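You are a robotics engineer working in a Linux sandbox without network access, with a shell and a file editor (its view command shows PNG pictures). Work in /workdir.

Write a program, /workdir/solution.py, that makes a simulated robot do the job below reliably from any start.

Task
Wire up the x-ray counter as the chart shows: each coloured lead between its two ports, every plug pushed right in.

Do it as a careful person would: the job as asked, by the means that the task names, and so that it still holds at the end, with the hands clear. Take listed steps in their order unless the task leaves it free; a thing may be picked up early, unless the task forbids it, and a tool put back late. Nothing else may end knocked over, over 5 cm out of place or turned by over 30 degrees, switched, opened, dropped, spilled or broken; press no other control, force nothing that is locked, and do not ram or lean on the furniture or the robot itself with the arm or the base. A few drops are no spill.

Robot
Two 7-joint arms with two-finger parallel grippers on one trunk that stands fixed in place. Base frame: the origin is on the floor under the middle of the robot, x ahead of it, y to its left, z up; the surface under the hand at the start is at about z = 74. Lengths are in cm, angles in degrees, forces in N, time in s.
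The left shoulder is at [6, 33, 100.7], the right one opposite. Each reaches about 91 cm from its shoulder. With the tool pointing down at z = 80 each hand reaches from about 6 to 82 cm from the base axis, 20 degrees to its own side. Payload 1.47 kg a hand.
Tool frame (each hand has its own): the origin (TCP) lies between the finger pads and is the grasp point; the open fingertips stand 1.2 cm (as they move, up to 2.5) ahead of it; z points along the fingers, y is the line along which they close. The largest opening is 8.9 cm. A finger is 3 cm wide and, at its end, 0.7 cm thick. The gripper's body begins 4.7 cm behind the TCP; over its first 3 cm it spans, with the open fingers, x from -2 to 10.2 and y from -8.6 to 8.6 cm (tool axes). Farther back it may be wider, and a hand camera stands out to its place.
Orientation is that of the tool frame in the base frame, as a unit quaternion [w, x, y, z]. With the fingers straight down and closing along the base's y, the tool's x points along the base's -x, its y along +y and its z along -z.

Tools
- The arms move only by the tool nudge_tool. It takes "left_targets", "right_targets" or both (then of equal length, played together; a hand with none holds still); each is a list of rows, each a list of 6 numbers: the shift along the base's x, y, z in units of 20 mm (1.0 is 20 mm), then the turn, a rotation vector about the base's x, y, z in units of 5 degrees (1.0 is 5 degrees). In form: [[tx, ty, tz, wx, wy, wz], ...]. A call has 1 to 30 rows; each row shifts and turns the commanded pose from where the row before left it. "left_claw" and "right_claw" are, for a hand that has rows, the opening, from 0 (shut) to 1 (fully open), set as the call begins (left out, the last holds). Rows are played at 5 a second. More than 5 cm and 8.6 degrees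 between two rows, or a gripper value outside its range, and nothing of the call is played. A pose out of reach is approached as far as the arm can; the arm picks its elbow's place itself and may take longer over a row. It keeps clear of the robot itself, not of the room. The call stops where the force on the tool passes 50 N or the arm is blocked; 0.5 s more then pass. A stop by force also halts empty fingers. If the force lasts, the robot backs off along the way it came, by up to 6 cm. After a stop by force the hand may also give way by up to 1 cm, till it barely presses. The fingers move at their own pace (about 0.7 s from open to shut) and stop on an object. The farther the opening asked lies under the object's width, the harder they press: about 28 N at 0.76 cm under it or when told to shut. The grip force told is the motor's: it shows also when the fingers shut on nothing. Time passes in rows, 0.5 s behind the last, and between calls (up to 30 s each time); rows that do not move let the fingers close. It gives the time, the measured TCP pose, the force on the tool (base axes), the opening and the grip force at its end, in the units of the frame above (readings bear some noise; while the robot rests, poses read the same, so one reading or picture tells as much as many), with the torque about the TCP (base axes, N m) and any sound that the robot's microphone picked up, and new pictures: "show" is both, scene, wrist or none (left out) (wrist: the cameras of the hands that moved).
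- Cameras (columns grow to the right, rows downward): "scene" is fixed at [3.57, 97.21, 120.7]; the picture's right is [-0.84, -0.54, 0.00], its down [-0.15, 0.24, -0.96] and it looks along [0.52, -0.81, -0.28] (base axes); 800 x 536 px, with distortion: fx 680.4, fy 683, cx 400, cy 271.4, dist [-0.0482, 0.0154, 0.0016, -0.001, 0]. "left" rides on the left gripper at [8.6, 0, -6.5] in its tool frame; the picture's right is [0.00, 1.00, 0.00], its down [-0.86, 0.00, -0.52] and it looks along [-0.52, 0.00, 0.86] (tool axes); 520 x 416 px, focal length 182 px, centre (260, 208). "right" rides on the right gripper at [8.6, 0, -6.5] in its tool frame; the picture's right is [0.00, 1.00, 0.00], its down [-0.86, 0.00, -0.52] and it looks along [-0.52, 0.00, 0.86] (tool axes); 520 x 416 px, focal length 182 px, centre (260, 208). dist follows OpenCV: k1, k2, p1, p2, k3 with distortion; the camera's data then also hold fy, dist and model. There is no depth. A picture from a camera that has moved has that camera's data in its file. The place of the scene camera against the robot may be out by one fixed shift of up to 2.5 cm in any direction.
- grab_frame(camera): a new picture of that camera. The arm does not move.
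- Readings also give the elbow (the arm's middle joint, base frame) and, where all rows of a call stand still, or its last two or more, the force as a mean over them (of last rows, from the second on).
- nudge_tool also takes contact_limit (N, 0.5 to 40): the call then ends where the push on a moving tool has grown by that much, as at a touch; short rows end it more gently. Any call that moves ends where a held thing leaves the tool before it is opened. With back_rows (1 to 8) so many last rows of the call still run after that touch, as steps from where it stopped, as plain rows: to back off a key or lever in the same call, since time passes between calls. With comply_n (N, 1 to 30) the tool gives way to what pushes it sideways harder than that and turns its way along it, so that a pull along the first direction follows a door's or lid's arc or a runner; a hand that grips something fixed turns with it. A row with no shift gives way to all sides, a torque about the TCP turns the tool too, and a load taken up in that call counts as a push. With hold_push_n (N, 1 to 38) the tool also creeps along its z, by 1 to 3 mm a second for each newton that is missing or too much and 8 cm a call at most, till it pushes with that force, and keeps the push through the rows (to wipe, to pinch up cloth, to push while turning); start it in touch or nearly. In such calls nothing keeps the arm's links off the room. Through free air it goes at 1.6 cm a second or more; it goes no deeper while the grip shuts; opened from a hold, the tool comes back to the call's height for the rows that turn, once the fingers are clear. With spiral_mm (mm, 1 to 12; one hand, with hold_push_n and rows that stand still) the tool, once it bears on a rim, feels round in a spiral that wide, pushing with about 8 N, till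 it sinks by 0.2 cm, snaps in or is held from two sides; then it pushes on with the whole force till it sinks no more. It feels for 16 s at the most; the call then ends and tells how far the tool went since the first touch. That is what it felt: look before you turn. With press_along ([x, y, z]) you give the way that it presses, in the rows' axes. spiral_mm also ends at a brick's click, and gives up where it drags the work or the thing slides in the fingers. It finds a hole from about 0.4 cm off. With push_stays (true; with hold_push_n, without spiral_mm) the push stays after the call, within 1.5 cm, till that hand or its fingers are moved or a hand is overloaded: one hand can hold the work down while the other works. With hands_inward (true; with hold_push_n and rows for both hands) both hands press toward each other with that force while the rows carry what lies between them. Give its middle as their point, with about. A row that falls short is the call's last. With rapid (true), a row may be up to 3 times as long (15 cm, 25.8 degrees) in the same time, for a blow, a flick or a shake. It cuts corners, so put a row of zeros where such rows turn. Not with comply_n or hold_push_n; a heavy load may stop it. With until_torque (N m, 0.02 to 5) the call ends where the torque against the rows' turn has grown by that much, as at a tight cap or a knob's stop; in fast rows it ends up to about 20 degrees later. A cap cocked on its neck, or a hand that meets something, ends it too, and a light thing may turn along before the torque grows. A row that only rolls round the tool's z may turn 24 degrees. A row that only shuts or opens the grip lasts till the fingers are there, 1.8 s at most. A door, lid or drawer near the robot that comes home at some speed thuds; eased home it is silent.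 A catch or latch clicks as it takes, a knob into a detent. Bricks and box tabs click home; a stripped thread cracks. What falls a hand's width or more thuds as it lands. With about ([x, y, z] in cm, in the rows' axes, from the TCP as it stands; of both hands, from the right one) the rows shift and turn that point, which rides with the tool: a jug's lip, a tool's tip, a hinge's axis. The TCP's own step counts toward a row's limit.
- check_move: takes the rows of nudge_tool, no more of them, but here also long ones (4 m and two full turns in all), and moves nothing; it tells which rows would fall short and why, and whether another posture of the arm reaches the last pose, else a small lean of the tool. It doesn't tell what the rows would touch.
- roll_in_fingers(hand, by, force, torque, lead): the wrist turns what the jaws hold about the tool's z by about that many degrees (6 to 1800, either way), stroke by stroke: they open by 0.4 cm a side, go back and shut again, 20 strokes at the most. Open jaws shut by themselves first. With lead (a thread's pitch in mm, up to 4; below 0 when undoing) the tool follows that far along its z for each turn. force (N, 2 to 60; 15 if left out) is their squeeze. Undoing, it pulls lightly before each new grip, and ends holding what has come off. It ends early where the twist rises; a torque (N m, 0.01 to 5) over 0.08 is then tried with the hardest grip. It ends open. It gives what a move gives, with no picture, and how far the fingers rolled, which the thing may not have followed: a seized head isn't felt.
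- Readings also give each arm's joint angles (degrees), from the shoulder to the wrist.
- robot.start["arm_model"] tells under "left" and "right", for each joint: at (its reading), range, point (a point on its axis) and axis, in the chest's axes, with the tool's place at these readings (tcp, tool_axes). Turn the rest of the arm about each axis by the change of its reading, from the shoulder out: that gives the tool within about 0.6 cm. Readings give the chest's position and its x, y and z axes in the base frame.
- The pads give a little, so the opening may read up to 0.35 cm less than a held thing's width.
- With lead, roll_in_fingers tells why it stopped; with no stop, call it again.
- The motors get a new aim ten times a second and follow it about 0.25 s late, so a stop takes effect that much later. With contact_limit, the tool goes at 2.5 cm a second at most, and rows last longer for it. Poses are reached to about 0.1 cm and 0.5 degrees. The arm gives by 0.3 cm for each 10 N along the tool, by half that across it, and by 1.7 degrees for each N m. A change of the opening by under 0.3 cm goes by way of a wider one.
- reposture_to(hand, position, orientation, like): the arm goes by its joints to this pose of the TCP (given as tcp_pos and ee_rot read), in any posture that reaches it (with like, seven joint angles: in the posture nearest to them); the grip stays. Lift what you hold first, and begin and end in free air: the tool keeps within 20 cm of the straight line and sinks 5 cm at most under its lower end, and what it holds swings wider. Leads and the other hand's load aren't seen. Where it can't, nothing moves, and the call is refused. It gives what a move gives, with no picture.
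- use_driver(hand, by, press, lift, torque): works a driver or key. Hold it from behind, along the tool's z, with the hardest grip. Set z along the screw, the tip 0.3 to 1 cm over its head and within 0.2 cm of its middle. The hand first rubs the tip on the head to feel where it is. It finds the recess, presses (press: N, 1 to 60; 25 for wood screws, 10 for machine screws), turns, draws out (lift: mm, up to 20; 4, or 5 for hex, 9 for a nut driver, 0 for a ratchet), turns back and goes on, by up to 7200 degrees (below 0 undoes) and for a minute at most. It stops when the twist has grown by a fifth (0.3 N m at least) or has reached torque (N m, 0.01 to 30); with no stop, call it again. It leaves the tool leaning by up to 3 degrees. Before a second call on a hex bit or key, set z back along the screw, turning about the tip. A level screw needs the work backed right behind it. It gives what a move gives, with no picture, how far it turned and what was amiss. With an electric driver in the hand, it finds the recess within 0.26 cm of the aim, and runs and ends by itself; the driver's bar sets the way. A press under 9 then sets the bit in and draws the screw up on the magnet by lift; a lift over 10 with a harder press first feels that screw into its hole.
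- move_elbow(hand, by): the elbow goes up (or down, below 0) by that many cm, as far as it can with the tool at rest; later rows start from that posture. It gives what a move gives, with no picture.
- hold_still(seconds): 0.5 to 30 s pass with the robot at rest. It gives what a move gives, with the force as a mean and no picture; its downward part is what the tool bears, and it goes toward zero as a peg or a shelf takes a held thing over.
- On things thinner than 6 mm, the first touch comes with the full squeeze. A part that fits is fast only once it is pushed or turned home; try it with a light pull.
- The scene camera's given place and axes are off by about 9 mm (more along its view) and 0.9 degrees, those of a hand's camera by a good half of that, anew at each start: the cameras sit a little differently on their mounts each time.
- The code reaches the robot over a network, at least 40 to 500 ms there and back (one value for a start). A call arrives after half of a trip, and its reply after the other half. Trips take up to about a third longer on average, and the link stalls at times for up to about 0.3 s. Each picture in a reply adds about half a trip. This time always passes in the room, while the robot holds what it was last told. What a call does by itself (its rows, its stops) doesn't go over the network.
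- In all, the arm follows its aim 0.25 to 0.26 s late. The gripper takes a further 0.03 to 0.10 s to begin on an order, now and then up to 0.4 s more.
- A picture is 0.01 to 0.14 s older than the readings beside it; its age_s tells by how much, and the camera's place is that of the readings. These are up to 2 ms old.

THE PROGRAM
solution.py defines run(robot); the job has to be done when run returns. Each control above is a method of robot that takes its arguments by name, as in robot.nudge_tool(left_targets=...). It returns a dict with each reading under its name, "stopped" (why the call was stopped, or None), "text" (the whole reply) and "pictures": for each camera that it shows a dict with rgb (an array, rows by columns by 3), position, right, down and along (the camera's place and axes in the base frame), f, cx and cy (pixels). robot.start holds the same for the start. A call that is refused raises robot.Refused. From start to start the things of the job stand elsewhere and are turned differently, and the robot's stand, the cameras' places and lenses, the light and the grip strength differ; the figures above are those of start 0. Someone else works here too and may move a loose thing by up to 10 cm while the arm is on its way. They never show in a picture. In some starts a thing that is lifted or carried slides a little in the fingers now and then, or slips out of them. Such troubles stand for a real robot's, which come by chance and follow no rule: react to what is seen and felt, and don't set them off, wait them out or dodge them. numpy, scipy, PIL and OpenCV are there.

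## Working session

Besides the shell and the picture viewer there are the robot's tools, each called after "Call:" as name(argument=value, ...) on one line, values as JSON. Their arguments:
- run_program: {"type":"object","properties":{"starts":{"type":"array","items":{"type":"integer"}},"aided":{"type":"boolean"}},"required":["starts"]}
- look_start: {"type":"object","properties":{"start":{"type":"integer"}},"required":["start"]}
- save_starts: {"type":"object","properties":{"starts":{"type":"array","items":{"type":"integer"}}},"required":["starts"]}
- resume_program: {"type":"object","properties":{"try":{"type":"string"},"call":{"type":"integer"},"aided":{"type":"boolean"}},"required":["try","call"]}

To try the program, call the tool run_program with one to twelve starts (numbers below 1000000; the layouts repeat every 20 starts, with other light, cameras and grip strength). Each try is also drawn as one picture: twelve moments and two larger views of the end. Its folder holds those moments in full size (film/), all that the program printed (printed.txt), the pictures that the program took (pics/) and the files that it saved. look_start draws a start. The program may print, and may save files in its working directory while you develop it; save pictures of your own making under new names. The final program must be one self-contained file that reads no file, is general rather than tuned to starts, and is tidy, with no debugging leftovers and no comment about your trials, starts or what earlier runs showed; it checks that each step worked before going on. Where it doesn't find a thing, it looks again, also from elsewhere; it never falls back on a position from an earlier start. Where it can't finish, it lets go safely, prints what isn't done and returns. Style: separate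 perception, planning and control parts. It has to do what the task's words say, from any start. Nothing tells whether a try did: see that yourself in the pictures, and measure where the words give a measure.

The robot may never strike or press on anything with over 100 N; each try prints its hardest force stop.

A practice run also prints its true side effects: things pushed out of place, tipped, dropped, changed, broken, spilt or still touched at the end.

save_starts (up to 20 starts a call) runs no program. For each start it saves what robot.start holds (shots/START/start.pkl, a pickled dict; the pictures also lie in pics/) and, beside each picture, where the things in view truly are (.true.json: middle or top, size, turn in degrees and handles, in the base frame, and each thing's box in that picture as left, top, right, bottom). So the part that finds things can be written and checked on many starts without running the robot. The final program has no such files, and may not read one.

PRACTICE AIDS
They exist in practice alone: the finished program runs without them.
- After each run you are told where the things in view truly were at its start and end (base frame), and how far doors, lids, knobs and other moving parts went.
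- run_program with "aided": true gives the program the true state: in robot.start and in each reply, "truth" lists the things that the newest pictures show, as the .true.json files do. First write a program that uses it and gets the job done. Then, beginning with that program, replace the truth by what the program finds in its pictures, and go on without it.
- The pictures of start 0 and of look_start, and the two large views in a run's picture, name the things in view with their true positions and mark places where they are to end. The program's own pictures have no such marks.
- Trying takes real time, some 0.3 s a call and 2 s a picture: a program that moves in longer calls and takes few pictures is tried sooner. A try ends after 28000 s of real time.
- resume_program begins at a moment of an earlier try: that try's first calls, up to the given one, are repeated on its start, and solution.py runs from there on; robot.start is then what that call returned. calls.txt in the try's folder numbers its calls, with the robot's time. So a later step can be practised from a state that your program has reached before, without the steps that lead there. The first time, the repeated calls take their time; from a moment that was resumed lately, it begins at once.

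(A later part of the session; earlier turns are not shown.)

Call:
run_program(starts=[20,21,22,24,25,26,27,29,31,33,36,38], aided=true)

```text
start 20: the program ran to its end; ended at 632 s after 237 calls; force stops 0; side effects: none; picture: runs/011_start20/film.png
truly, at the start (base frame, cm): red lead middle [39.4, 8.3, 75.1]; red plug middle [38.8, 29.6, 75.5], turned 2.0 degrees; red plug middle [39.9, -13.0, 75.5], turned 2.0 degrees; green lead middle [32.1, 1.1, 75.1]; green plug middle [31.4, 30.9, 75.5], turned 3.0 degrees; green plug middle [32.9, -28.7, 75.5], turned 2.0 degrees; blue lead middle [43.4, -4.6, 75.1]; blue plug middle [42.9, 13.6, 75.5], turned 2.0 degrees; blue plug middle [43.8, -22.9, 75.5], turned 2.0 degrees; yellow lead middle [35.9, -1.8, 75.1]; yellow plug middle [35.5, 16.5, 75.5], turned -179.0 degrees; yellow plug middle [36.4, -20.1, 75.5], turned 2.0 degrees; module crate middle [56.0, -7.3, 82.8], turned -89.0 degrees; point detector middle [55.8, 22.7, 80.1], turned -89.0 degrees; counter board middle [46.3, 1.4, 75.4], turned -89.0 degrees
truly, at the end (base frame, cm): red lead middle [37.5, 13.6, 77.7]; red plug middle [48.5, 20.2, 79.8], turned -89.0 degrees; red plug middle [48.8, 5.2, 79.8], turned -88.0 degrees; green lead middle [36.5, 9.7, 76.9]; green plug middle [47.4, 24.8, 79.8], turned -91.0 degrees; green plug middle [48.2, -9.7, 79.8], turned 104.0 degrees; blue lead middle [39.3, -6.3, 77.3]; blue plug middle [48.0, -1.2, 79.8], turned -82.0 degrees; blue plug middle [48.2, -13.9, 79.8], turned 98.0 degrees; yellow lead middle [39.2, -11.2, 77.7]; yellow plug middle [48.1, -5.3, 79.8], turned -89.0 degrees; yellow plug middle [48.4, -18.2, 79.8], turned 97.0 degrees; point detector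 middle [55.9, 22.7, 80.1], turned -89.0 degrees; module crate middle [56.0, -7.3, 82.8], turned -89.0 degrees; counter board middle [46.4, 1.4, 75.4], turned -89.0 degrees
Trying again: the fingers did not shut on the yellow plug alone.
Done: all four leads are right in their ports.
sim 632.1 real 1153 grip 28.3

start 21: the program ran to its end; ended at 614 s after 228 calls; force stops 0; side effects: none; picture: runs/011_start21/film.png
truly, at the start (base frame, cm): red lead middle [38.8, 8.4, 75.1]; red plug middle [38.7, 29.7, 75.5], turned 1.0 degrees; red plug middle [39.0, -12.9, 75.5], turned 1.0 degrees; green lead middle [31.5, 1.3, 75.1]; green plug middle [31.3, 31.1, 75.5], turned 2.0 degrees; green plug middle [31.7, -28.4, 75.5], turned 1.0 degrees; blue lead middle [42.6, -4.6, 75.1]; blue plug middle [42.5, 13.7, 75.5], turned 1.0 degrees; blue plug middle [42.8, -22.9, 75.5], turned 1.0 degrees; yellow lead middle [35.3, -1.7, 75.1]; yellow plug middle [35.1, 16.6, 75.5], turned -180.0 degrees; yellow plug middle [35.4, -19.9, 75.5], turned 1.0 degrees; module crate middle [55.2, -7.5, 82.8], turned -90.0 degrees; counter board middle [45.7, 1.4, 75.4], turned -90.0 degrees; point detector middle [55.6, 22.5, 80.1], turned -90.0 degrees
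truly, at the end (base frame, cm): red lead middle [37.0, 13.4, 77.6]; red plug middle [48.2, 20.2, 79.8], turned -90.0 degrees; red plug middle [48.3, 5.2, 79.8], turned -90.0 degrees; green lead middle [36.0, 9.7, 76.8]; green plug middle [47.2, 24.9, 79.8], turned -92.0 degrees; green plug middle [47.3, -9.7, 79.8], turned 168.0 degrees; blue lead middle [38.4, -6.6, 77.3]; blue plug middle [47.3, -1.2, 79.8], turned -91.0 degrees; blue plug middle [47.4, -13.9, 79.8], turned -94.0 degrees; yellow lead middle [38.3, -11.0, 77.7]; yellow plug middle [47.3, -5.4, 79.8], turned -88.0 degrees; yellow plug middle [47.4, -18.2, 79.8], turned 105.0 degrees; point detector middle [55.7, 22.5, 80.1], turned -90.0 degrees; module crate middle [55.3, -7.5, 82.8], turned -90.0 degrees; counter board middle [45.8, 1.4, 75.4], turned -90.0 degrees; wiring chart middle [77.4, 37.6, 87.3], turned -93.0 degrees
Done: all four leads are right in their ports.
sim 614.4 real 1204 grip 27.6

start 22: the program ran to its end; ended at 1053 s after 373 calls; force stops 0; side effects: none; picture: runs/011_start22/film.png
truly, at the start (base frame, cm): red lead middle [34.7, 9.0, 75.1]; red plug middle [34.7, 30.3, 75.5], turned 0.0 degrees; red plug middle [34.7, -12.3, 75.5], turned 0.0 degrees; green lead middle [27.3, 2.0, 75.1]; green plug middle [27.3, 31.8, 75.5], turned 1.0 degrees; green plug middle [27.3, -27.8, 75.5], turned 0.0 degrees; blue lead middle [38.4, -4.0, 75.1]; blue plug middle [38.4, 14.3, 75.5], turned 0.0 degrees; blue plug middle [38.4, -22.3, 75.5], turned 0.0 degrees; yellow lead middle [31.0, -1.0, 75.1]; yellow plug middle [31.0, 17.3, 75.5], turned 180.0 degrees; yellow plug middle [31.0, -19.3, 75.5], turned 0.0 degrees; module crate middle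 [50.9, -7.0, 82.8], turned -90.0 degrees; point detector middle [51.5, 23.0, 80.1], turned -90.0 degrees; counter board middle [41.5, 2.0, 75.4], turned -90.0 degrees
truly, at the end (base frame, cm): red lead middle [37.7, 9.3, 78.1]; red plug middle [44.2, 20.8, 79.8], turned 90.0 degrees; red plug middle [44.1, 5.8, 79.8], turned 89.0 degrees; green lead middle [30.1, 7.8, 76.9]; green plug middle [43.2, 25.4, 79.8], turned -85.0 degrees; green plug middle [43.1, -9.1, 79.8], turned 109.0 degrees; blue lead middle [34.6, -4.9, 77.5]; blue plug middle [43.0, -0.6, 79.7], turned -78.0 degrees; blue plug middle [43.1, -13.3, 79.8], turned 101.0 degrees; yellow lead middle [34.1, -9.6, 77.8]; yellow plug middle [43.1, -4.9, 79.8], turned -89.0 degrees; yellow plug middle [43.0, -17.6, 79.7], turned 115.0 degrees; point detector middle [51.7, 23.0, 80.1], turned -90.0 degrees; module crate middle [51.0, -7.0, 82.8], turned -90.0 degrees; counter board middle [41.6, 2.0, 75.4], turned -90.0 degrees
Trying again: the fingers did not shut on the yellow plug alone.
Trying again: the yellow plug has slid in the fingers.
Trying again: the red plug has slid in the fingers.
Trying again: the fingers did not shut on the red plug alone.
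Trying again: the red plug has slid in the fingers.
Letting go: the right hand was stopped in row 26 (right hand): the held thing left the tool.
Trying again: the fingers did not shut on the red cable alone.
Done: all four leads are right in their ports.
sim 1053.0 real 1953 grip 28.1

start 24: the program ran to its end; ended at 616 s after 223 calls; force stops 0; side effects: none; picture: runs/011_start24/film.png
truly, at the start (base frame, cm): red lead middle [44.7, 4.0, 75.1]; red plug middle [44.7, 25.3, 75.5], turned 0.0 degrees; red plug middle [44.7, -17.3, 75.5], turned 0.0 degrees; green lead middle [37.3, -3.0, 75.1]; green plug middle [37.3, 26.8, 75.5], turned 1.0 degrees; green plug middle [37.3, -32.8, 75.5], turned 0.0 degrees; blue lead middle [48.4, -9.0, 75.1]; blue plug middle [48.4, 9.3, 75.5], turned 0.0 degrees; blue plug middle [48.4, -27.3, 75.5], turned 0.0 degrees; yellow lead middle [41.0, -6.0, 75.1]; yellow plug middle [41.0, 12.3, 75.5], turned 180.0 degrees; yellow plug middle [41.0, -24.3, 75.5], turned 0.0 degrees; point detector middle [61.5, 18.0, 80.1], turned -90.0 degrees; module crate middle [60.9, -12.0, 82.8], turned -90.0 degrees
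truly, at the end (base frame, cm): red lead middle [42.9, 8.7, 77.9]; red plug middle [54.1, 15.7, 79.8], turned -92.0 degrees; red plug middle [54.1, 0.8, 79.8], turned -90.0 degrees; green lead middle [41.4, 5.3, 76.9]; green plug middle [53.1, 20.3, 79.8], turned -89.0 degrees; green plug middle [53.1, -14.1, 79.8], turned 98.0 degrees; blue lead middle [44.3, -10.8, 77.3]; blue plug middle [53.1, -5.6, 79.8], turned -89.0 degrees; blue plug middle [53.1, -18.3, 79.8], turned 92.0 degrees; yellow lead middle [44.0, -15.5, 77.7]; yellow plug middle [53.0, -9.8, 79.8], turned -92.0 degrees; yellow plug middle [53.1, -22.6, 79.8], turned -113.0 degrees; point detector middle [61.6, 18.0, 80.1], turned -90.0 degrees; module crate middle [61.0, -12.0, 82.8], turned -90.0 degrees; counter board middle [51.6, -3.0, 75.4], turned -90.0 degrees
Done: all four leads are right in their ports.
sim 615.5 real 1112 grip 28.1

start 25: the program ran to its end; ended at 1685 s after 522 calls; force stops 1, the hardest at 50 N; side effects: none; picture: runs/011_start25/film.png
truly, at the start (base frame, cm): red lead middle [39.7, 14.0, 75.1]; red plug middle [39.7, 35.3, 75.5], turned 0.0 degrees; red plug middle [39.7, -7.3, 75.5], turned 0.0 degrees; green lead middle [32.3, 7.0, 75.1]; green plug middle [32.3, 36.8, 75.5], turned 1.0 degrees; green plug middle [32.3, -22.8, 75.5], turned 0.0 degrees; blue lead middle [43.4, 1.0, 75.1]; blue plug middle [43.4, 19.3, 75.5], turned 0.0 degrees; blue plug middle [43.4, -17.3, 75.5], turned 0.0 degrees; yellow lead middle [36.0, 4.0, 75.1]; yellow plug middle [36.0, 22.3, 75.5], turned 180.0 degrees; yellow plug middle [36.0, -14.3, 75.5], turned 0.0 degrees; module crate middle [55.9, -2.0, 82.8], turned -90.0 degrees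; counter board middle [46.5, 7.0, 75.4], turned -90.0 degrees; point detector middle [56.5, 28.0, 80.1], turned -90.0 degrees
truly, at the end (base frame, cm): red lead middle [39.1, 25.8, 77.0]; red plug middle [34.7, 46.4, 74.8], turned 17.0 degrees; red plug middle [49.1, 10.8, 79.8], turned -86.0 degrees; green lead middle [35.5, 17.7, 76.1]; green plug middle [32.3, 46.9, 74.8], turned -21.0 degrees; green plug middle [48.1, -4.1, 79.8], turned -177.0 degrees; blue lead middle [39.4, -0.4, 77.3]; blue plug middle [48.1, 4.4, 79.8], turned -92.0 degrees; blue plug middle [48.1, -8.3, 79.8], turned 147.0 degrees; yellow lead middle [39.1, -5.2, 77.6]; yellow plug middle [48.1, 0.2, 79.8], turned -90.0 degrees; yellow plug middle [48.1, -12.6, 79.8], turned 102.0 degrees; point detector middle [56.5, 28.0, 80.1], turned -90.0 degrees; module crate middle [56.0, -2.0, 82.8], turned -90.0 degrees; counter board middle [46.6, 7.0, 75.4], turned -90.0 degrees; wiring chart middle [78.7, 42.2, 87.3], turned -91.0 degrees
Trying again: the blue plug has slid in the fingers.
Trying again: the fingers did not shut on the yellow plug alone.
Trying again: the yellow plug has slid in the fingers.
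Trying again: there is no room to grasp the red plug.
Trying again: the fingers did not shut on the red cable alone.
Trying again: the fingers did not shut on the red plug alone.
Trying again: the fingers did not shut on the green plug alone.
Trying again: the fingers did not shut on the green plug alone.
Trying again: the fingers did not shut on the green plug alone.
Trying again: the fingers did not shut on the green cable alone.
Trying again: the fingers did not shut on the green plug alone.
Trying again: the fingers did not shut on the red plug alone.
Trying again: the fingers did not shut on the red plug alone.
Trying again: the fingers did not shut on the red cable alone.
Trying again: the fingers did not shut on the red plug alone.
Trying again: the fingers did not shut on the red plug alone.
Trying again: the fingers did not shut on the green plug alone.
Trying again: the fingers did not shut on the green plug alone.
Trying again: the fingers did not shut on the green cable alone.
Trying again: the fingers did not shut on the green plug alone.
Trying again: the fingers did not shut on the green plug alone.
Trying again: the fingers did not shut on the red plug alone.
Trying again: the fingers did not shut on the red cable alone.
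Trying again: the fingers did not shut on the green plug alone.
Trying again: the fingers did not shut on the green cable alone.
Not done: the red lead is not right in DETECTOR HV.
Not done: the green lead is not right in DETECTOR SIGNAL.
sim 1685.3 real 2502 grip 27.9

start 26: the program ran to its end; ended at 968 s after 320 calls; force stops 0; side effects: none; picture: runs/011_start26/film.png
truly, at the start (base frame, cm): red lead middle [34.7, 9.0, 75.1]; red plug middle [34.7, 30.3, 75.5], turned 0.0 degrees; red plug middle [34.7, -12.3, 75.5], turned 0.0 degrees; green lead middle [27.3, 2.0, 75.1]; green plug middle [27.3, 31.8, 75.5], turned 1.0 degrees; green plug middle [27.3, -27.8, 75.5], turned 0.0 degrees; blue lead middle [38.4, -4.0, 75.1]; blue plug middle [38.4, 14.3, 75.5], turned 0.0 degrees; blue plug middle [38.4, -22.3, 75.5], turned 0.0 degrees; yellow lead middle [31.0, -1.0, 75.1]; yellow plug middle [31.0, 17.3, 75.5], turned 180.0 degrees; yellow plug middle [31.0, -19.3, 75.5], turned 0.0 degrees; module crate middle [50.9, -7.0, 82.8], turned -90.0 degrees; point detector middle [51.5, 23.0, 80.1], turned -90.0 degrees
truly, at the end (base frame, cm): red lead middle [32.9, 13.6, 77.5]; red plug middle [44.1, 20.7, 79.8], turned -90.0 degrees; red plug middle [44.0, 5.8, 79.8], turned -90.0 degrees; green lead middle [32.3, 10.7, 76.9]; green plug middle [43.1, 25.3, 79.8], turned -128.0 degrees; green plug middle [43.0, -9.1, 79.8], turned 90.0 degrees; blue lead middle [33.7, -6.7, 77.7]; blue plug middle [43.0, -0.6, 79.8], turned -88.0 degrees; blue plug middle [43.0, -13.3, 79.8], turned 110.0 degrees; yellow lead middle [33.6, -11.1, 78.0]; yellow plug middle [43.0, -4.8, 79.8], turned -83.0 degrees; yellow plug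 middle [43.0, -17.6, 79.8], turned 93.0 degrees; point detector middle [51.6, 23.0, 80.1], turned -90.0 degrees; module crate middle [51.0, -7.0, 82.8], turned -90.0 degrees; counter board middle [41.6, 2.0, 75.4], turned -90.0 degrees
Trying again: the fingers did not shut on the green plug alone.
Trying again: the fingers did not shut on the green plug alone.
Trying again: the fingers did not shut on the green plug alone.
Trying again: the fingers did not shut on the green cable alone.
Trying again: the fingers did not shut on the green plug alone.
Trying again: the fingers did not shut on the green plug alone.
Trying again: the fingers did not shut on the green plug alone.
Trying again: the fingers did not shut on the green cable alone.
Trying again: the fingers did not shut on the green plug alone.
Done: all four leads are right in their ports.
sim 967.4 real 1477 grip 22.6

start 27: the program ran to its end; ended at 1216 s after 459 calls; force stops 1, the hardest at 50 N; side effects: none; picture: runs/011_start27/film.png
truly, at the start (base frame, cm): red lead middle [36.0, 8.2, 75.1]; red plug middle [34.9, 29.4, 75.5], turned 3.0 degrees; red plug middle [37.1, -13.1, 75.5], turned 3.0 degrees; green lead middle [29.0, 0.8, 75.1]; green plug middle [27.5, 30.5, 75.5], turned 5.0 degrees; green plug middle [30.5, -29.0, 75.5], turned 3.0 degrees; blue lead middle [40.4, -4.6, 75.1]; blue plug middle [39.4, 13.6, 75.5], turned 3.0 degrees; blue plug middle [41.3, -22.9, 75.5], turned 3.0 degrees; yellow lead middle [32.9, -2.0, 75.1]; yellow plug middle [31.9, 16.2, 75.5], turned -177.0 degrees; yellow plug middle [33.8, -20.3, 75.5], turned 3.0 degrees; module crate middle [53.0, -7.0, 82.8], turned -87.0 degrees; point detector middle [52.1, 23.0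, 80.1], turned -87.0 degrees; counter board middle [43.2, 1.5, 75.4], turned -87.0 degrees
truly, at the end (base frame, cm): red lead middle [34.0, 12.6, 77.3]; red plug middle [44.8, 20.3, 79.8], turned -87.0 degrees; red plug middle [45.3, 5.5, 79.8], turned -87.0 degrees; green lead middle [32.0, 9.0, 76.9]; green plug middle [43.6, 24.9, 79.8], turned -86.0 degrees; green plug middle [45.1, -9.4, 79.8], turned 102.0 degrees; blue lead middle [36.5, -6.1, 76.9]; blue plug middle [44.6, -0.9, 79.7], turned -75.0 degrees; blue plug middle [45.2, -13.6, 79.7], turned 107.0 degrees; yellow lead middle [36.2, -10.7, 77.6]; yellow plug middle [44.9, -5.1, 79.8], turned -81.0 degrees; yellow plug middle [45.4, -17.9, 79.7], turned 114.0 degrees; point detector middle [52.2, 23.0, 80.1], turned -87.0 degrees; module crate middle [52.9, -6.9, 82.8], turned -87.0 degrees; counter board middle [43.3, 1.5, 75.4], turned -87.0 degrees
Trying again: the blue plug has slid in the fingers.
Trying again: the left hand was stopped in row 6 (left hand): the force on the tool passed its limit at 50 N (the readings are from after the stop).
Trying again: the red plug has slid in the fingers.
Trying again: the left hand was stopped in row 3 (left hand): the held thing left the tool.
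Trying again: the fingers did not shut on the green cable alone.
Trying again: the fingers did not shut on the green plug alone.
Trying again: the right hand was stopped in row 5 (right hand): the held thing left the tool.
Trying again: the fingers did not shut on the red cable alone.
Done: all four leads are right in their ports.
sim 1216.3 real 2108 grip 21.5

start 29: the program ran to its end; ended at 724 s after 246 calls; force stops 0; side effects: none; picture: runs/011_start29/film.png
truly, at the start (base frame, cm): red lead middle [44.0, 18.2, 75.1]; red plug middle [43.7, 39.5, 75.5], turned 1.0 degrees; red plug middle [44.3, -3.1, 75.5], turned 1.0 degrees; green lead middle [36.7, 11.1, 75.1]; green plug middle [36.3, 40.9, 75.5], turned 3.0 degrees; green plug middle [37.1, -18.7, 75.5], turned 1.0 degrees; blue lead middle [47.9, 5.2, 75.1]; blue plug middle [47.6, 23.5, 75.5], turned 1.0 degrees; blue plug middle [48.2, -13.0, 75.5], turned 1.0 degrees; yellow lead middle [40.5, 8.1, 75.1]; yellow plug middle [40.2, 26.4, 75.5], turned -180.0 degrees; yellow plug middle [40.7, -10.1, 75.5], turned 1.0 degrees; module crate middle [60.4, 2.4, 82.8], turned -89.0 degrees; counter board middle [50.9, 11.3, 75.4], turned -89.0 degrees; point detector middle [60.6, 32.4, 80.1], turned -89.0 degrees
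truly, at the end (base frame, cm): red lead middle [42.1, 22.8, 78.0]; red plug middle [53.3, 30.0, 79.8], turned 91.0 degrees; red plug middle [53.5, 15.1, 79.8], turned 90.0 degrees; green lead middle [40.7, 19.4, 76.9]; green plug middle [52.2, 34.6, 79.8], turned -95.0 degrees; green plug middle [52.6, 0.2, 79.8], turned 103.0 degrees; blue lead middle [43.9, 3.5, 77.4]; blue plug middle [52.5, 8.7, 79.8], turned -88.0 degrees; blue plug middle [52.7, -4.0, 79.8], turned 98.0 degrees; yellow lead middle [43.8, -0.9, 77.6]; yellow plug middle [52.6, 4.5, 79.8], turned 138.0 degrees; yellow plug middle [52.8, -8.3, 79.8], turned 96.0 degrees; point detector middle [60.8, 32.4, 80.1], turned -89.0 degrees; module crate middle [60.5, 2.4, 82.8], turned -89.0 degrees; counter board middle [51.0, 11.3, 75.4], turned -89.0 degrees
Done: all four leads are right in their ports.
sim 723.5 real 1255 grip 28.2

start 31: the program ran to its end; ended at 1064 s after 373 calls; force stops 0; side effects: none; picture: runs/011_start31/film.png
truly, at the start (base frame, cm): red lead middle [44.5, 8.3, 75.1]; red plug middle [44.6, 29.6, 75.5], turned 0.0 degrees; red plug middle [44.5, -13.0, 75.5], turned 0.0 degrees; green lead middle [37.1, 1.3, 75.1]; green plug middle [37.2, 31.1, 75.5], turned 2.0 degrees; green plug middle [37.0, -28.4, 75.5], turned 0.0 degrees; blue lead middle [48.2, -4.7, 75.1]; blue plug middle [48.2, 13.6, 75.5], turned 0.0 degrees; blue plug middle [48.1, -23.0, 75.5], turned 0.0 degrees; yellow lead middle [40.8, -1.7, 75.1]; yellow plug middle [40.8, 16.6, 75.5], turned 179.0 degrees; yellow plug middle [40.8, -20.0, 75.5], turned 0.0 degrees; point detector middle [61.4, 22.3, 80.1], turned -90.0 degrees; counter board middle [51.3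, 1.3, 75.4], turned -90.0 degrees; module crate middle [60.7, -7.7, 82.8], turned -90.0 degrees
truly, at the end (base frame, cm): red lead middle [44.1, 20.1, 77.2]; red plug middle [41.5, 40.9, 74.8], turned 178.0 degrees; red plug middle [53.9, 5.1, 79.8], turned 88.0 degrees; green lead middle [40.5, 8.8, 76.9]; green plug middle [52.9, 24.6, 79.8], turned -104.0 degrees; green plug middle [52.8, -9.8, 79.8], turned 121.0 degrees; blue lead middle [44.1, -6.4, 77.3]; blue plug middle [52.9, -1.3, 79.8], turned -89.0 degrees; blue plug middle [52.8, -14.1, 79.7], turned 98.0 degrees; yellow lead middle [43.8, -11.1, 77.6]; yellow plug middle [52.8, -5.5, 79.8], turned -88.0 degrees; yellow plug middle [52.8, -18.4, 79.8], turned 96.0 degrees; point detector middle [61.5, 22.3, 80.1], turned -90.0 degrees; module crate middle [60.8, -7.7, 82.8], turned -90.0 degrees; counter board middle [51.4, 1.3, 75.4], turned -90.0 degrees
Trying again: the right hand was stopped in row 5 (right hand): the held thing left the tool.
Trying again: the fingers did not shut on the red plug alone.
Trying again: there is no room to grasp the red plug.
Trying again: the fingers did not shut on the red cable alone.
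Trying again: the fingers did not shut on the red cable alone.
Not done: the red lead is not right in DETECTOR HV.
sim 1064.3 real 1740 grip 28.0

start 33: the program ran to its end; ended at 1346 s after 568 calls; force stops 0; side effects: none; picture: runs/011_start33/film.png
truly, at the start (base frame, cm): red lead middle [39.7, 4.0, 75.1]; red plug middle [39.7, 25.3, 75.5], turned 0.0 degrees; red plug middle [39.7, -17.3, 75.5], turned 0.0 degrees; green lead middle [32.3, -3.0, 75.1]; green plug middle [32.3, 26.8, 75.5], turned 1.0 degrees; green plug middle [32.3, -32.8, 75.5], turned 0.0 degrees; blue lead middle [43.4, -9.0, 75.1]; blue plug middle [43.4, 9.3, 75.5], turned 0.0 degrees; blue plug middle [43.4, -27.3, 75.5], turned 0.0 degrees; yellow lead middle [36.0, -6.0, 75.1]; yellow plug middle [36.0, 12.3, 75.5], turned 180.0 degrees; yellow plug middle [36.0, -24.3, 75.5], turned 0.0 degrees; module crate middle [55.9, -12.0, 82.8], turned -90.0 degrees; point detector middle [56.5, 18.0, 80.1], turned -90.0 degrees; counter board middle [46.5, -3.0, 75.4], turned -90.0 degrees
truly, at the end (base frame, cm): red lead middle [41.3, 12.8, 77.5]; red plug middle [49.4, 15.7, 79.8], turned -89.0 degrees; red plug middle [49.4, 0.8, 79.8], turned -89.0 degrees; green lead middle [36.7, 1.3, 76.8]; green plug middle [48.4, 20.3, 79.8], turned 90.0 degrees; green plug middle [48.4, -14.1, 79.7], turned -119.0 degrees; blue lead middle [39.2, -11.7, 77.2]; blue plug middle [48.4, -5.6, 79.8], turned -83.0 degrees; blue plug middle [48.4, -18.3, 79.7], turned 103.0 degrees; yellow lead middle [39.0, -16.0, 77.6]; yellow plug middle [48.4, -9.8, 79.7], turned -68.0 degrees; yellow plug middle [48.4, -22.6, 79.7], turned 106.0 degrees; point detector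 middle [56.9, 18.0, 80.1], turned -90.0 degrees; module crate middle [56.3, -11.9, 82.8], turned -90.0 degrees; counter board middle [46.8, -3.0, 75.4], turned -90.0 degrees
Trying again: the blue plug has slid in the fingers.
Trying again: the yellow plug has slid in the fingers.
Trying again: the green plug has slid in the fingers.
Not done: the green lead is not right in AMPLIFIER IN.
Not done: the blue lead is not right in AMPLIFIER OUT.
sim 1346.4 real 2370 grip 27.5

start 36: the program ran to its end; ended at 699 s after 258 calls; force stops 0; side effects: none; picture: runs/011_start36/film.png
truly, at the start (base frame, cm): red lead middle [44.1, 13.4, 75.1]; red plug middle [44.0, 34.7, 75.5], turned 1.0 degrees; red plug middle [44.3, -7.9, 75.5], turned 1.0 degrees; green lead middle [36.8, 6.3, 75.1]; green plug middle [36.6, 36.1, 75.5], turned 2.0 degrees; green plug middle [37.0, -23.4, 75.5], turned 1.0 degrees; blue lead middle [47.9, 0.4, 75.1]; blue plug middle [47.8, 18.7, 75.5], turned 1.0 degrees; blue plug middle [48.1, -17.8, 75.5], turned 1.0 degrees; yellow lead middle [40.5, 3.4, 75.1]; yellow plug middle [40.4, 21.7, 75.5], turned -180.0 degrees; yellow plug middle [40.6, -14.9, 75.5], turned 1.0 degrees; module crate middle [60.4, -2.5, 82.8], turned -90.0 degrees; point detector middle [60.8, 27.5, 80.1], turned -90.0 degrees; counter board middle [51.0, 6.4, 75.4], turned -90.0 degrees
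truly, at the end (base frame, cm): red lead middle [42.2, 18.1, 77.9]; red plug middle [53.4, 25.2, 79.8], turned 89.0 degrees; red plug middle [53.5, 10.2, 79.8], turned -90.0 degrees; green lead middle [40.8, 14.7, 76.8]; green plug middle [52.4, 29.8, 79.8], turned -84.0 degrees; green plug middle [52.6, -4.6, 79.7], turned 117.0 degrees; blue lead middle [44.1, -1.2, 77.5]; blue plug middle [52.6, 3.8, 79.8], turned -85.0 degrees; blue plug middle [52.6, -8.9, 79.8], turned 92.0 degrees; yellow lead middle [44.0, -5.1, 77.7]; yellow plug middle [52.6, -0.3, 79.8], turned -96.0 degrees; yellow plug middle [52.7, -13.2, 79.8], turned 98.0 degrees; point detector middle [60.9, 27.5, 80.1], turned -90.0 degrees; module crate middle [60.5, -2.5, 82.8], turned -90.0 degrees; counter board middle [51.0, 6.5, 75.4], turned -90.0 degrees
Trying again: the blue plug has slid in the fingers.
Trying again: the fingers did not shut on the red plug alone.
Done: all four leads are right in their ports.
sim 699.4 real 1223 grip 27.7

start 38: the program ran to its end; ended at 617 s after 226 calls; force stops 0; side effects: none; picture: runs/011_start38/film.png
truly, at the start (base frame, cm): red lead middle [34.7, 4.0, 75.1]; red plug middle [34.7, 25.3, 75.5], turned 0.0 degrees; red plug middle [34.7, -17.3, 75.5], turned 0.0 degrees; green lead middle [27.3, -3.0, 75.1]; green plug middle [27.3, 26.8, 75.5], turned 1.0 degrees; green plug middle [27.3, -32.8, 75.5], turned 0.0 degrees; blue lead middle [38.4, -9.0, 75.1]; blue plug middle [38.4, 9.3, 75.5], turned 0.0 degrees; blue plug middle [38.4, -27.3, 75.5], turned 0.0 degrees; yellow lead middle [31.0, -6.0, 75.1]; yellow plug middle [31.0, 12.3, 75.5], turned 180.0 degrees; yellow plug middle [31.0, -24.3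, 75.5], turned 0.0 degrees; point detector middle [51.5, 18.0, 80.1], turned -90.0 degrees; module crate middle [50.9, -12.0, 82.8], turned -90.0 degrees; counter board middle [41.5, -3.0, 75.4], turned -90.0 degrees; wiring chart middle [76.6, 22.4, 87.3], turned -82.0 degrees
truly, at the end (base frame, cm): red lead middle [36.4, 11.4, 77.4]; red plug middle [44.2, 15.7, 79.8], turned -90.0 degrees; red plug middle [44.1, 0.8, 79.8], turned -90.0 degrees; green lead middle [31.3, 5.1, 76.8]; green plug middle [43.2, 20.3, 79.8], turned -89.0 degrees; green plug middle [43.1, -14.1, 79.8], turned 107.0 degrees; blue lead middle [34.3, -10.8, 77.3]; blue plug middle [43.1, -5.6, 79.8], turned -90.0 degrees; blue plug middle [43.1, -18.3, 79.8], turned -97.0 degrees; yellow lead middle [34.0, -15.4, 77.7]; yellow plug middle [43.1, -9.8, 79.8], turned -91.0 degrees; yellow plug middle [43.1, -22.6, 79.8], turned 98.0 degrees; point detector middle [51.7, 18.0, 80.1], turned -90.0 degrees; module crate middle [51.0, -12.0, 82.8], turned -90.0 degrees; counter board middle [41.6, -3.0, 75.4], turned -90.0 degrees
Trying again: the left hand was stopped in row 5 (left hand): the held thing left the tool.
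Done: all four leads are right in their ports.
sim 617.0 real 1087 grip 28.4
```

View /workdir/runs/011_start21/film.png

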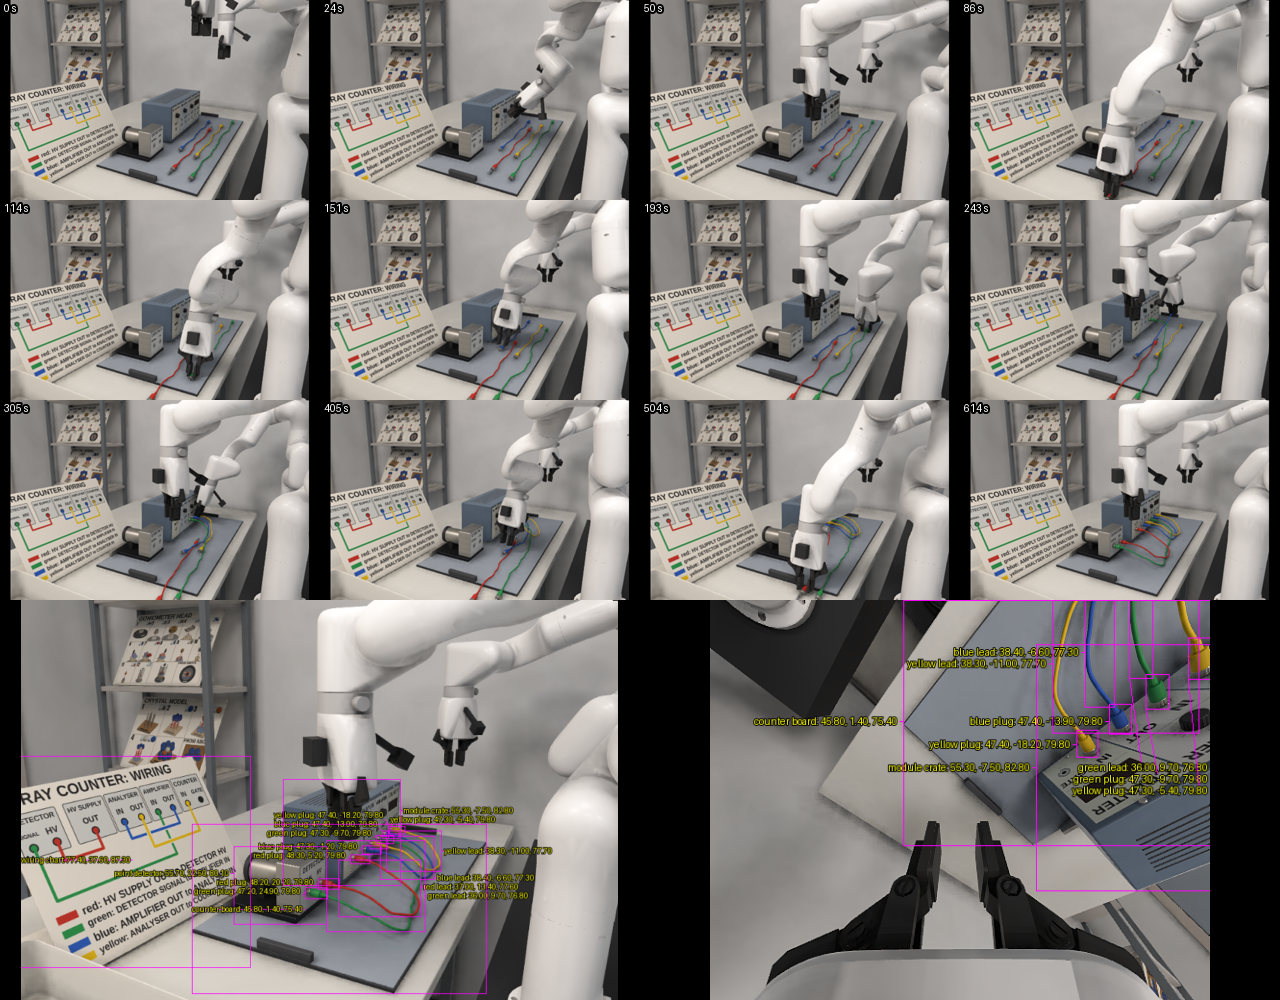

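```bash
cd /workdir; cp solution.py tmp/sol011.py; grep -E "^(=====|!!|# plan_grasp|# plan_rest|# sits|# plan_haul|# plan_swing)|heard|leant" runs/011_start25/log.txt | cut -c1-170 | head -120
```

```text
===== search 
# plan_swing left [  53.  -34.  -42.  129.  -53.   46. -132.] -> [  28.  -26.  -24.  131.  -35.   36. -144.] n2
===== drag red left 17.0
# plan_swing right [  42.   10.   -8.  104.    7.   74. -149.] -> [  31.   10.    3.  104.    5.   74. -148.] n1
# plan_grasp open 2.5 sb 2.60 h 2.20 tilt 16.0 bite 0.63 roll 0 cost -2.89
# plan_grasp open 2.5 sb 2.60 h 2.20 tilt 16.0 bite 0.63 roll 0 cost -2.89
===== put_down 54.9
# plan_resting_place (-9.50,54.87,-0.10) y90 p0.0
===== drag green left 12.0
# plan_grasp open 2.5 sb 2.60 h 2.20 tilt 16.0 bite 0.63 roll 0 cost -2.89
# plan_grasp open 2.5 sb 2.60 h 2.34 tilt 16.0 bite 0.49 roll 0 cost -2.46
===== put_down 52.2
# plan_resting_place (-17.00,52.22,-0.10) y90 p0.0
===== drag blue left 8.0
# plan_grasp open 2.0 sb 2.60 h 2.35 tilt 16.0 bite 0.48 roll -5 cost -2.15
# plan_grasp open 2.0 sb 2.60 h 2.35 tilt 16.0 bite 0.48 roll -5 cost -2.15
===== put_down 30.7
# plan_resting_place (-7.00,30.72,0.70) y90 p0.0
===== connect green AMPLIFIER IN right y-9.4
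# plan_grasp open 2.5 sb 2.60 h 2.20 tilt 16.0 bite 0.63 roll 0 cost -2.89
# plan_grasp open 2.5 sb 2.60 h 2.20 tilt 16.0 bite 0.63 roll 0 cost -2.89
# sits_as_gripped True d 0.12 0.05 0.6 px -0.1 agree 0.92
   69 t 226.3 r n12 p[-2.4  -2.14  7.29] a[ 0.4 14.5 -0.5] F[-16.3  -3.    1. ] w1.42 g28 ey-29 q[5, 16, 32, 129, -36, 30, -115] {'hold_push_n': 20.0}  ['heard: snap']
===== connect blue AMPLIFIER OUT right y-8.7
# plan_grasp open 2.0 sb 2.60 h 2.46 tilt 32.0 bite 0.48 roll 5 cost -1.41
# plan_swing right [ -1. -28.  32. 159.  20.  47. -78.] -> [ 23. -25.   8. 160.   5.  45. -66.] n2
# plan_grasp open 2.0 sb 2.60 h 2.46 tilt 32.0 bite 0.48 roll 5 cost -1.41
# sits_as_gripped False d -0.39 0.04 6.2 px -3.9 agree 0.00
!! connect HITCH the blue plug has slid in the fingers
===== recover 
===== put_down -8.7
# plan_resting_place (-7.00,-11.72,0.70) y-88 p0.0
===== connect blue AMPLIFIER OUT right y-11.7
# plan_grasp open 2.5 sb 2.60 h 2.20 tilt 16.0 bite 0.63 roll 0 cost -2.89
# plan_grasp open 2.5 sb 2.60 h 2.20 tilt 16.0 bite 0.63 roll 0 cost -2.89
# sits_as_gripped True d -0.03 0.05 0.3 px -1.1 agree 0.94
  104 t 336.8 r n12 p[-2.5  -6.35  7.3 ] a[ 0.3 14.  -0.3] F[-16.6  -2.5   1.2] w1.41 g28 ey-29 q[16, 10, 16, 136, -25, 25, -127] {'hold_push_n': 20.0}  ['heard: snap']
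===== connect yellow COUNTER IN right y-13.7
# plan_grasp open 2.5 sb 2.60 h 2.20 tilt 16.0 bite 0.63 roll 0 cost -2.89
# plan_grasp open 2.5 sb 2.60 h 2.20 tilt 16.0 bite 0.63 roll 0 cost -2.89
# sits_as_gripped True d 0.04 -0.01 0.1 px 0.3 agree 0.96
  122 t 392.9 r n12 p[ -2.41 -10.59   7.18] a[ 0.5 13.  -2. ] F[-19.2  -2.4   5.1] w1.43 g28 ey-30 q[2, 8, 25, 139, -26, 25, -131] {'hold_push_n': 20.0}  ['heard: snap']
===== connect yellow ANALYSER OUT left y20.0
# plan_grasp open 2.5 sb 2.60 h 2.20 tilt 16.0 bite 0.63 roll 0 cost -0.03
# plan_grasp open 2.5 sb 2.60 h 2.20 tilt 16.0 bite 0.63 roll 0 cost 0.03
!! pick_up HITCH the fingers did not shut on the yellow plug alone
!! connect HITCH the fingers did not shut on the yellow plug alone
===== recover 
===== connect yellow ANALYSER OUT left y19.9
# plan_grasp open 2.5 sb 2.60 h 2.20 tilt 16.0 bite 0.63 roll 0 cost -0.49
# plan_grasp open 2.5 sb 2.60 h 2.20 tilt 16.0 bite 0.63 roll -0 cost -0.52
# sits_as_gripped False d 0.58 -0.10 3.4 px 3.6 agree 0.93
!! connect HITCH the yellow plug has slid in the fingers
===== recover 
===== put_down 19.9
# plan_resting_place (-12.50,19.94,0.70) y89 p0.0
===== connect yellow ANALYSER OUT left y20.2
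# plan_grasp open 2.0 sb 2.60 h 2.20 tilt 16.0 bite 0.63 roll 0 cost -2.69
# plan_grasp open 2.0 sb 2.60 h 2.20 tilt 16.0 bite 0.63 roll 0 cost -2.69
# sits_as_gripped True d 0.10 0.09 1.0 px -1.0 agree 0.96
  167 t 531.2 l n12 p[-2.4   2.08  7.22] a[-0.1 15.1  0.8] F[-16.5   3.1   1. ] w1.33 g28 ey25 q[30, 18, 11, 124, -28, 30, -117] {'hold_push_n': 20.0}  ['heard: snap']
===== connect blue ANALYSER IN left y24.2
# plan_grasp open 2.5 sb 2.60 h 2.61 tilt 16.0 bite 0.22 roll -0 cost 1.34
# plan_grasp open 2.5 sb 2.60 h 2.52 tilt 16.0 bite 0.31 roll 0 cost -1.93
===== put_down 24.2
# plan_resting_place (-7.50,24.24,0.70) y74 p0.0
===== connect blue ANALYSER IN left y24.1
# plan_grasp open 2.0 sb 2.60 h 2.17 tilt 16.0 bite 0.66 roll 0 cost -2.78
# plan_grasp open 2.0 sb 2.60 h 2.17 tilt 16.0 bite 0.66 roll 0 cost -2.78
# sits_as_gripped True d 0.02 0.06 -0.1 px -0.6 agree 0.95
  199 t 615.1 l n12 p[-2.41  6.3   7.21] a[-0.2 14.6  0.5] F[-16.5   2.2   0.8] w1.39 g28 ey29 q[12, 15, 25, 130, -32, 28, -118] {'hold_push_n': 20.0}  ['heard: snap']
===== connect red HV SUPPLY OUT right y11.1
# plan_grasp open 2.5 sb 2.60 h 2.20 tilt 16.0 bite 0.63 roll 0 cost -2.89
# plan_grasp open 2.5 sb 2.60 h 2.20 tilt 16.0 bite 0.63 roll 0 cost -2.89
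# sits_as_gripped True d 0.13 -0.04 0.9 px 1.0 agree 0.96
# plan_swing right [  9.  35.  50. 104. -52.  52. -96.] -> [  34.   26.   19.  107.  -31.   43. -108.] n2
===== press_home HV SUPPLY OUT
  229 t 698.0 r n12 p[-4.69 12.94  7.1 ] a[ 0.5 14.1 -0.6] F[-19.1  -4.    2.5] w0.92 g2 ey-21 q[34, 29, 19, 107, -32, 41, -106] {'hold_push_n': 22.0}  ['heard: snap']
===== connect red DETECTOR HV left y50.3
# plan_grasp none
!! pick_up HITCH there is no room to grasp the red plug
!! connect HITCH there is no room to grasp the red plug
===== recover 
===== haul red
# plan_haul red n34 end [-9.4  48.21 -0.1 ] (-9.37,41.53,2.57) y-87 p0.0 -> (-11.00,41.53,3.10) y-90 p0.0
# plan_haul red n20 end [-9.4  48.21 -0.1 ] (-9.53,41.55,2.57) y-87 p0.0 -> (-11.00,41.55,3.10) y-90 p0.0
===== connect red DETECTOR HV left y49.6
# plan_grasp open 2.0 sb 3.20 h 2.70 tilt 16.0 bite 0.13 roll 0 cost 2.00
# plan_grasp open 2.0 sb 3.20 h 2.53 tilt 6.0 bite 0.11 roll 0 cost 2.44
===== put_down 49.6
# plan_resting_place (-12.50,49.60,-0.10) y93 p0.0
===== haul red
# plan_haul red n33 end [-12.43  47.73  -0.1 ] (-12.21,45.85,2.57) y-85 p0.0 -> (-11.00,46.82,3.10) y-90 p0.0
# plan_haul red n17 end [-12.43  47.73  -0.1 ] (-12.31,45.76,2.57) y-85 p0.0 -> (-11.00,46.80,3.10) y-90 p0.0
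!! haul HITCH the fingers did not shut on the red cable alone
===== recover 
===== connect red DETECTOR HV left y49.5
# plan_grasp open 2.5 sb 3.20 h 2.59 tilt 16.0 bite 0.24 roll -0 cost 1.47
# plan_grasp open 2.5 sb 3.20 h 2.69 tilt 16.0 bite 0.14 roll 0 cost 1.75
!! pick_up HITCH the fingers did not shut on the red plug alone
!! connect HITCH the fingers did not shut on the red plug alone
===== recover 
===== connect green DETECTOR SIGNAL left y50.4
# plan_grasp open 2.0 sb 2.60 h 2.20 tilt 16.0 bite 0.63 roll 0 cost -2.51
# plan_grasp open 2.0 sb 2.60 h 2.17 tilt 16.0 bite 0.66 roll 0 cost -2.35
!! pick_up HITCH the fingers did not shut on the green plug alone
!! connect HITCH the fingers did not shut on the green plug alone
===== recover 
===== connect green DETECTOR SIGNAL left y50.4
# plan_grasp open 2.5 sb 2.60 h 2.42 tilt 16.0 bite 0.41 roll 0 cost -2.23
# plan_grasp open 2.0 sb 2.60 h 2.17 tilt 16.0 bite 0.66 roll 0 cost -2.38
!! pick_up HITCH the fingers did not shut on the green plug alone
!! connect HITCH the fingers did not shut on the green plug alone
===== recover 
# plan_swing left [  52.  -26.  -12.  148.  -28.   44. -122.] -> [  27.  -27.   12.  149.  -13.   40. -134.] n2
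===== connect green DETECTOR SIGNAL left y50.4
# plan_grasp open 2.0 sb 2.60 h 2.17 tilt 16.0 bite 0.66 roll 0 cost -2.23
# plan_grasp open 2.0 sb 2.60 h 2.17 tilt 16.0 bite 0.66 roll 0 cost -2.34
!! pick_up HITCH the fingers did not shut on the green plug alone
!! connect HITCH the fingers did not shut on the green plug alone
```

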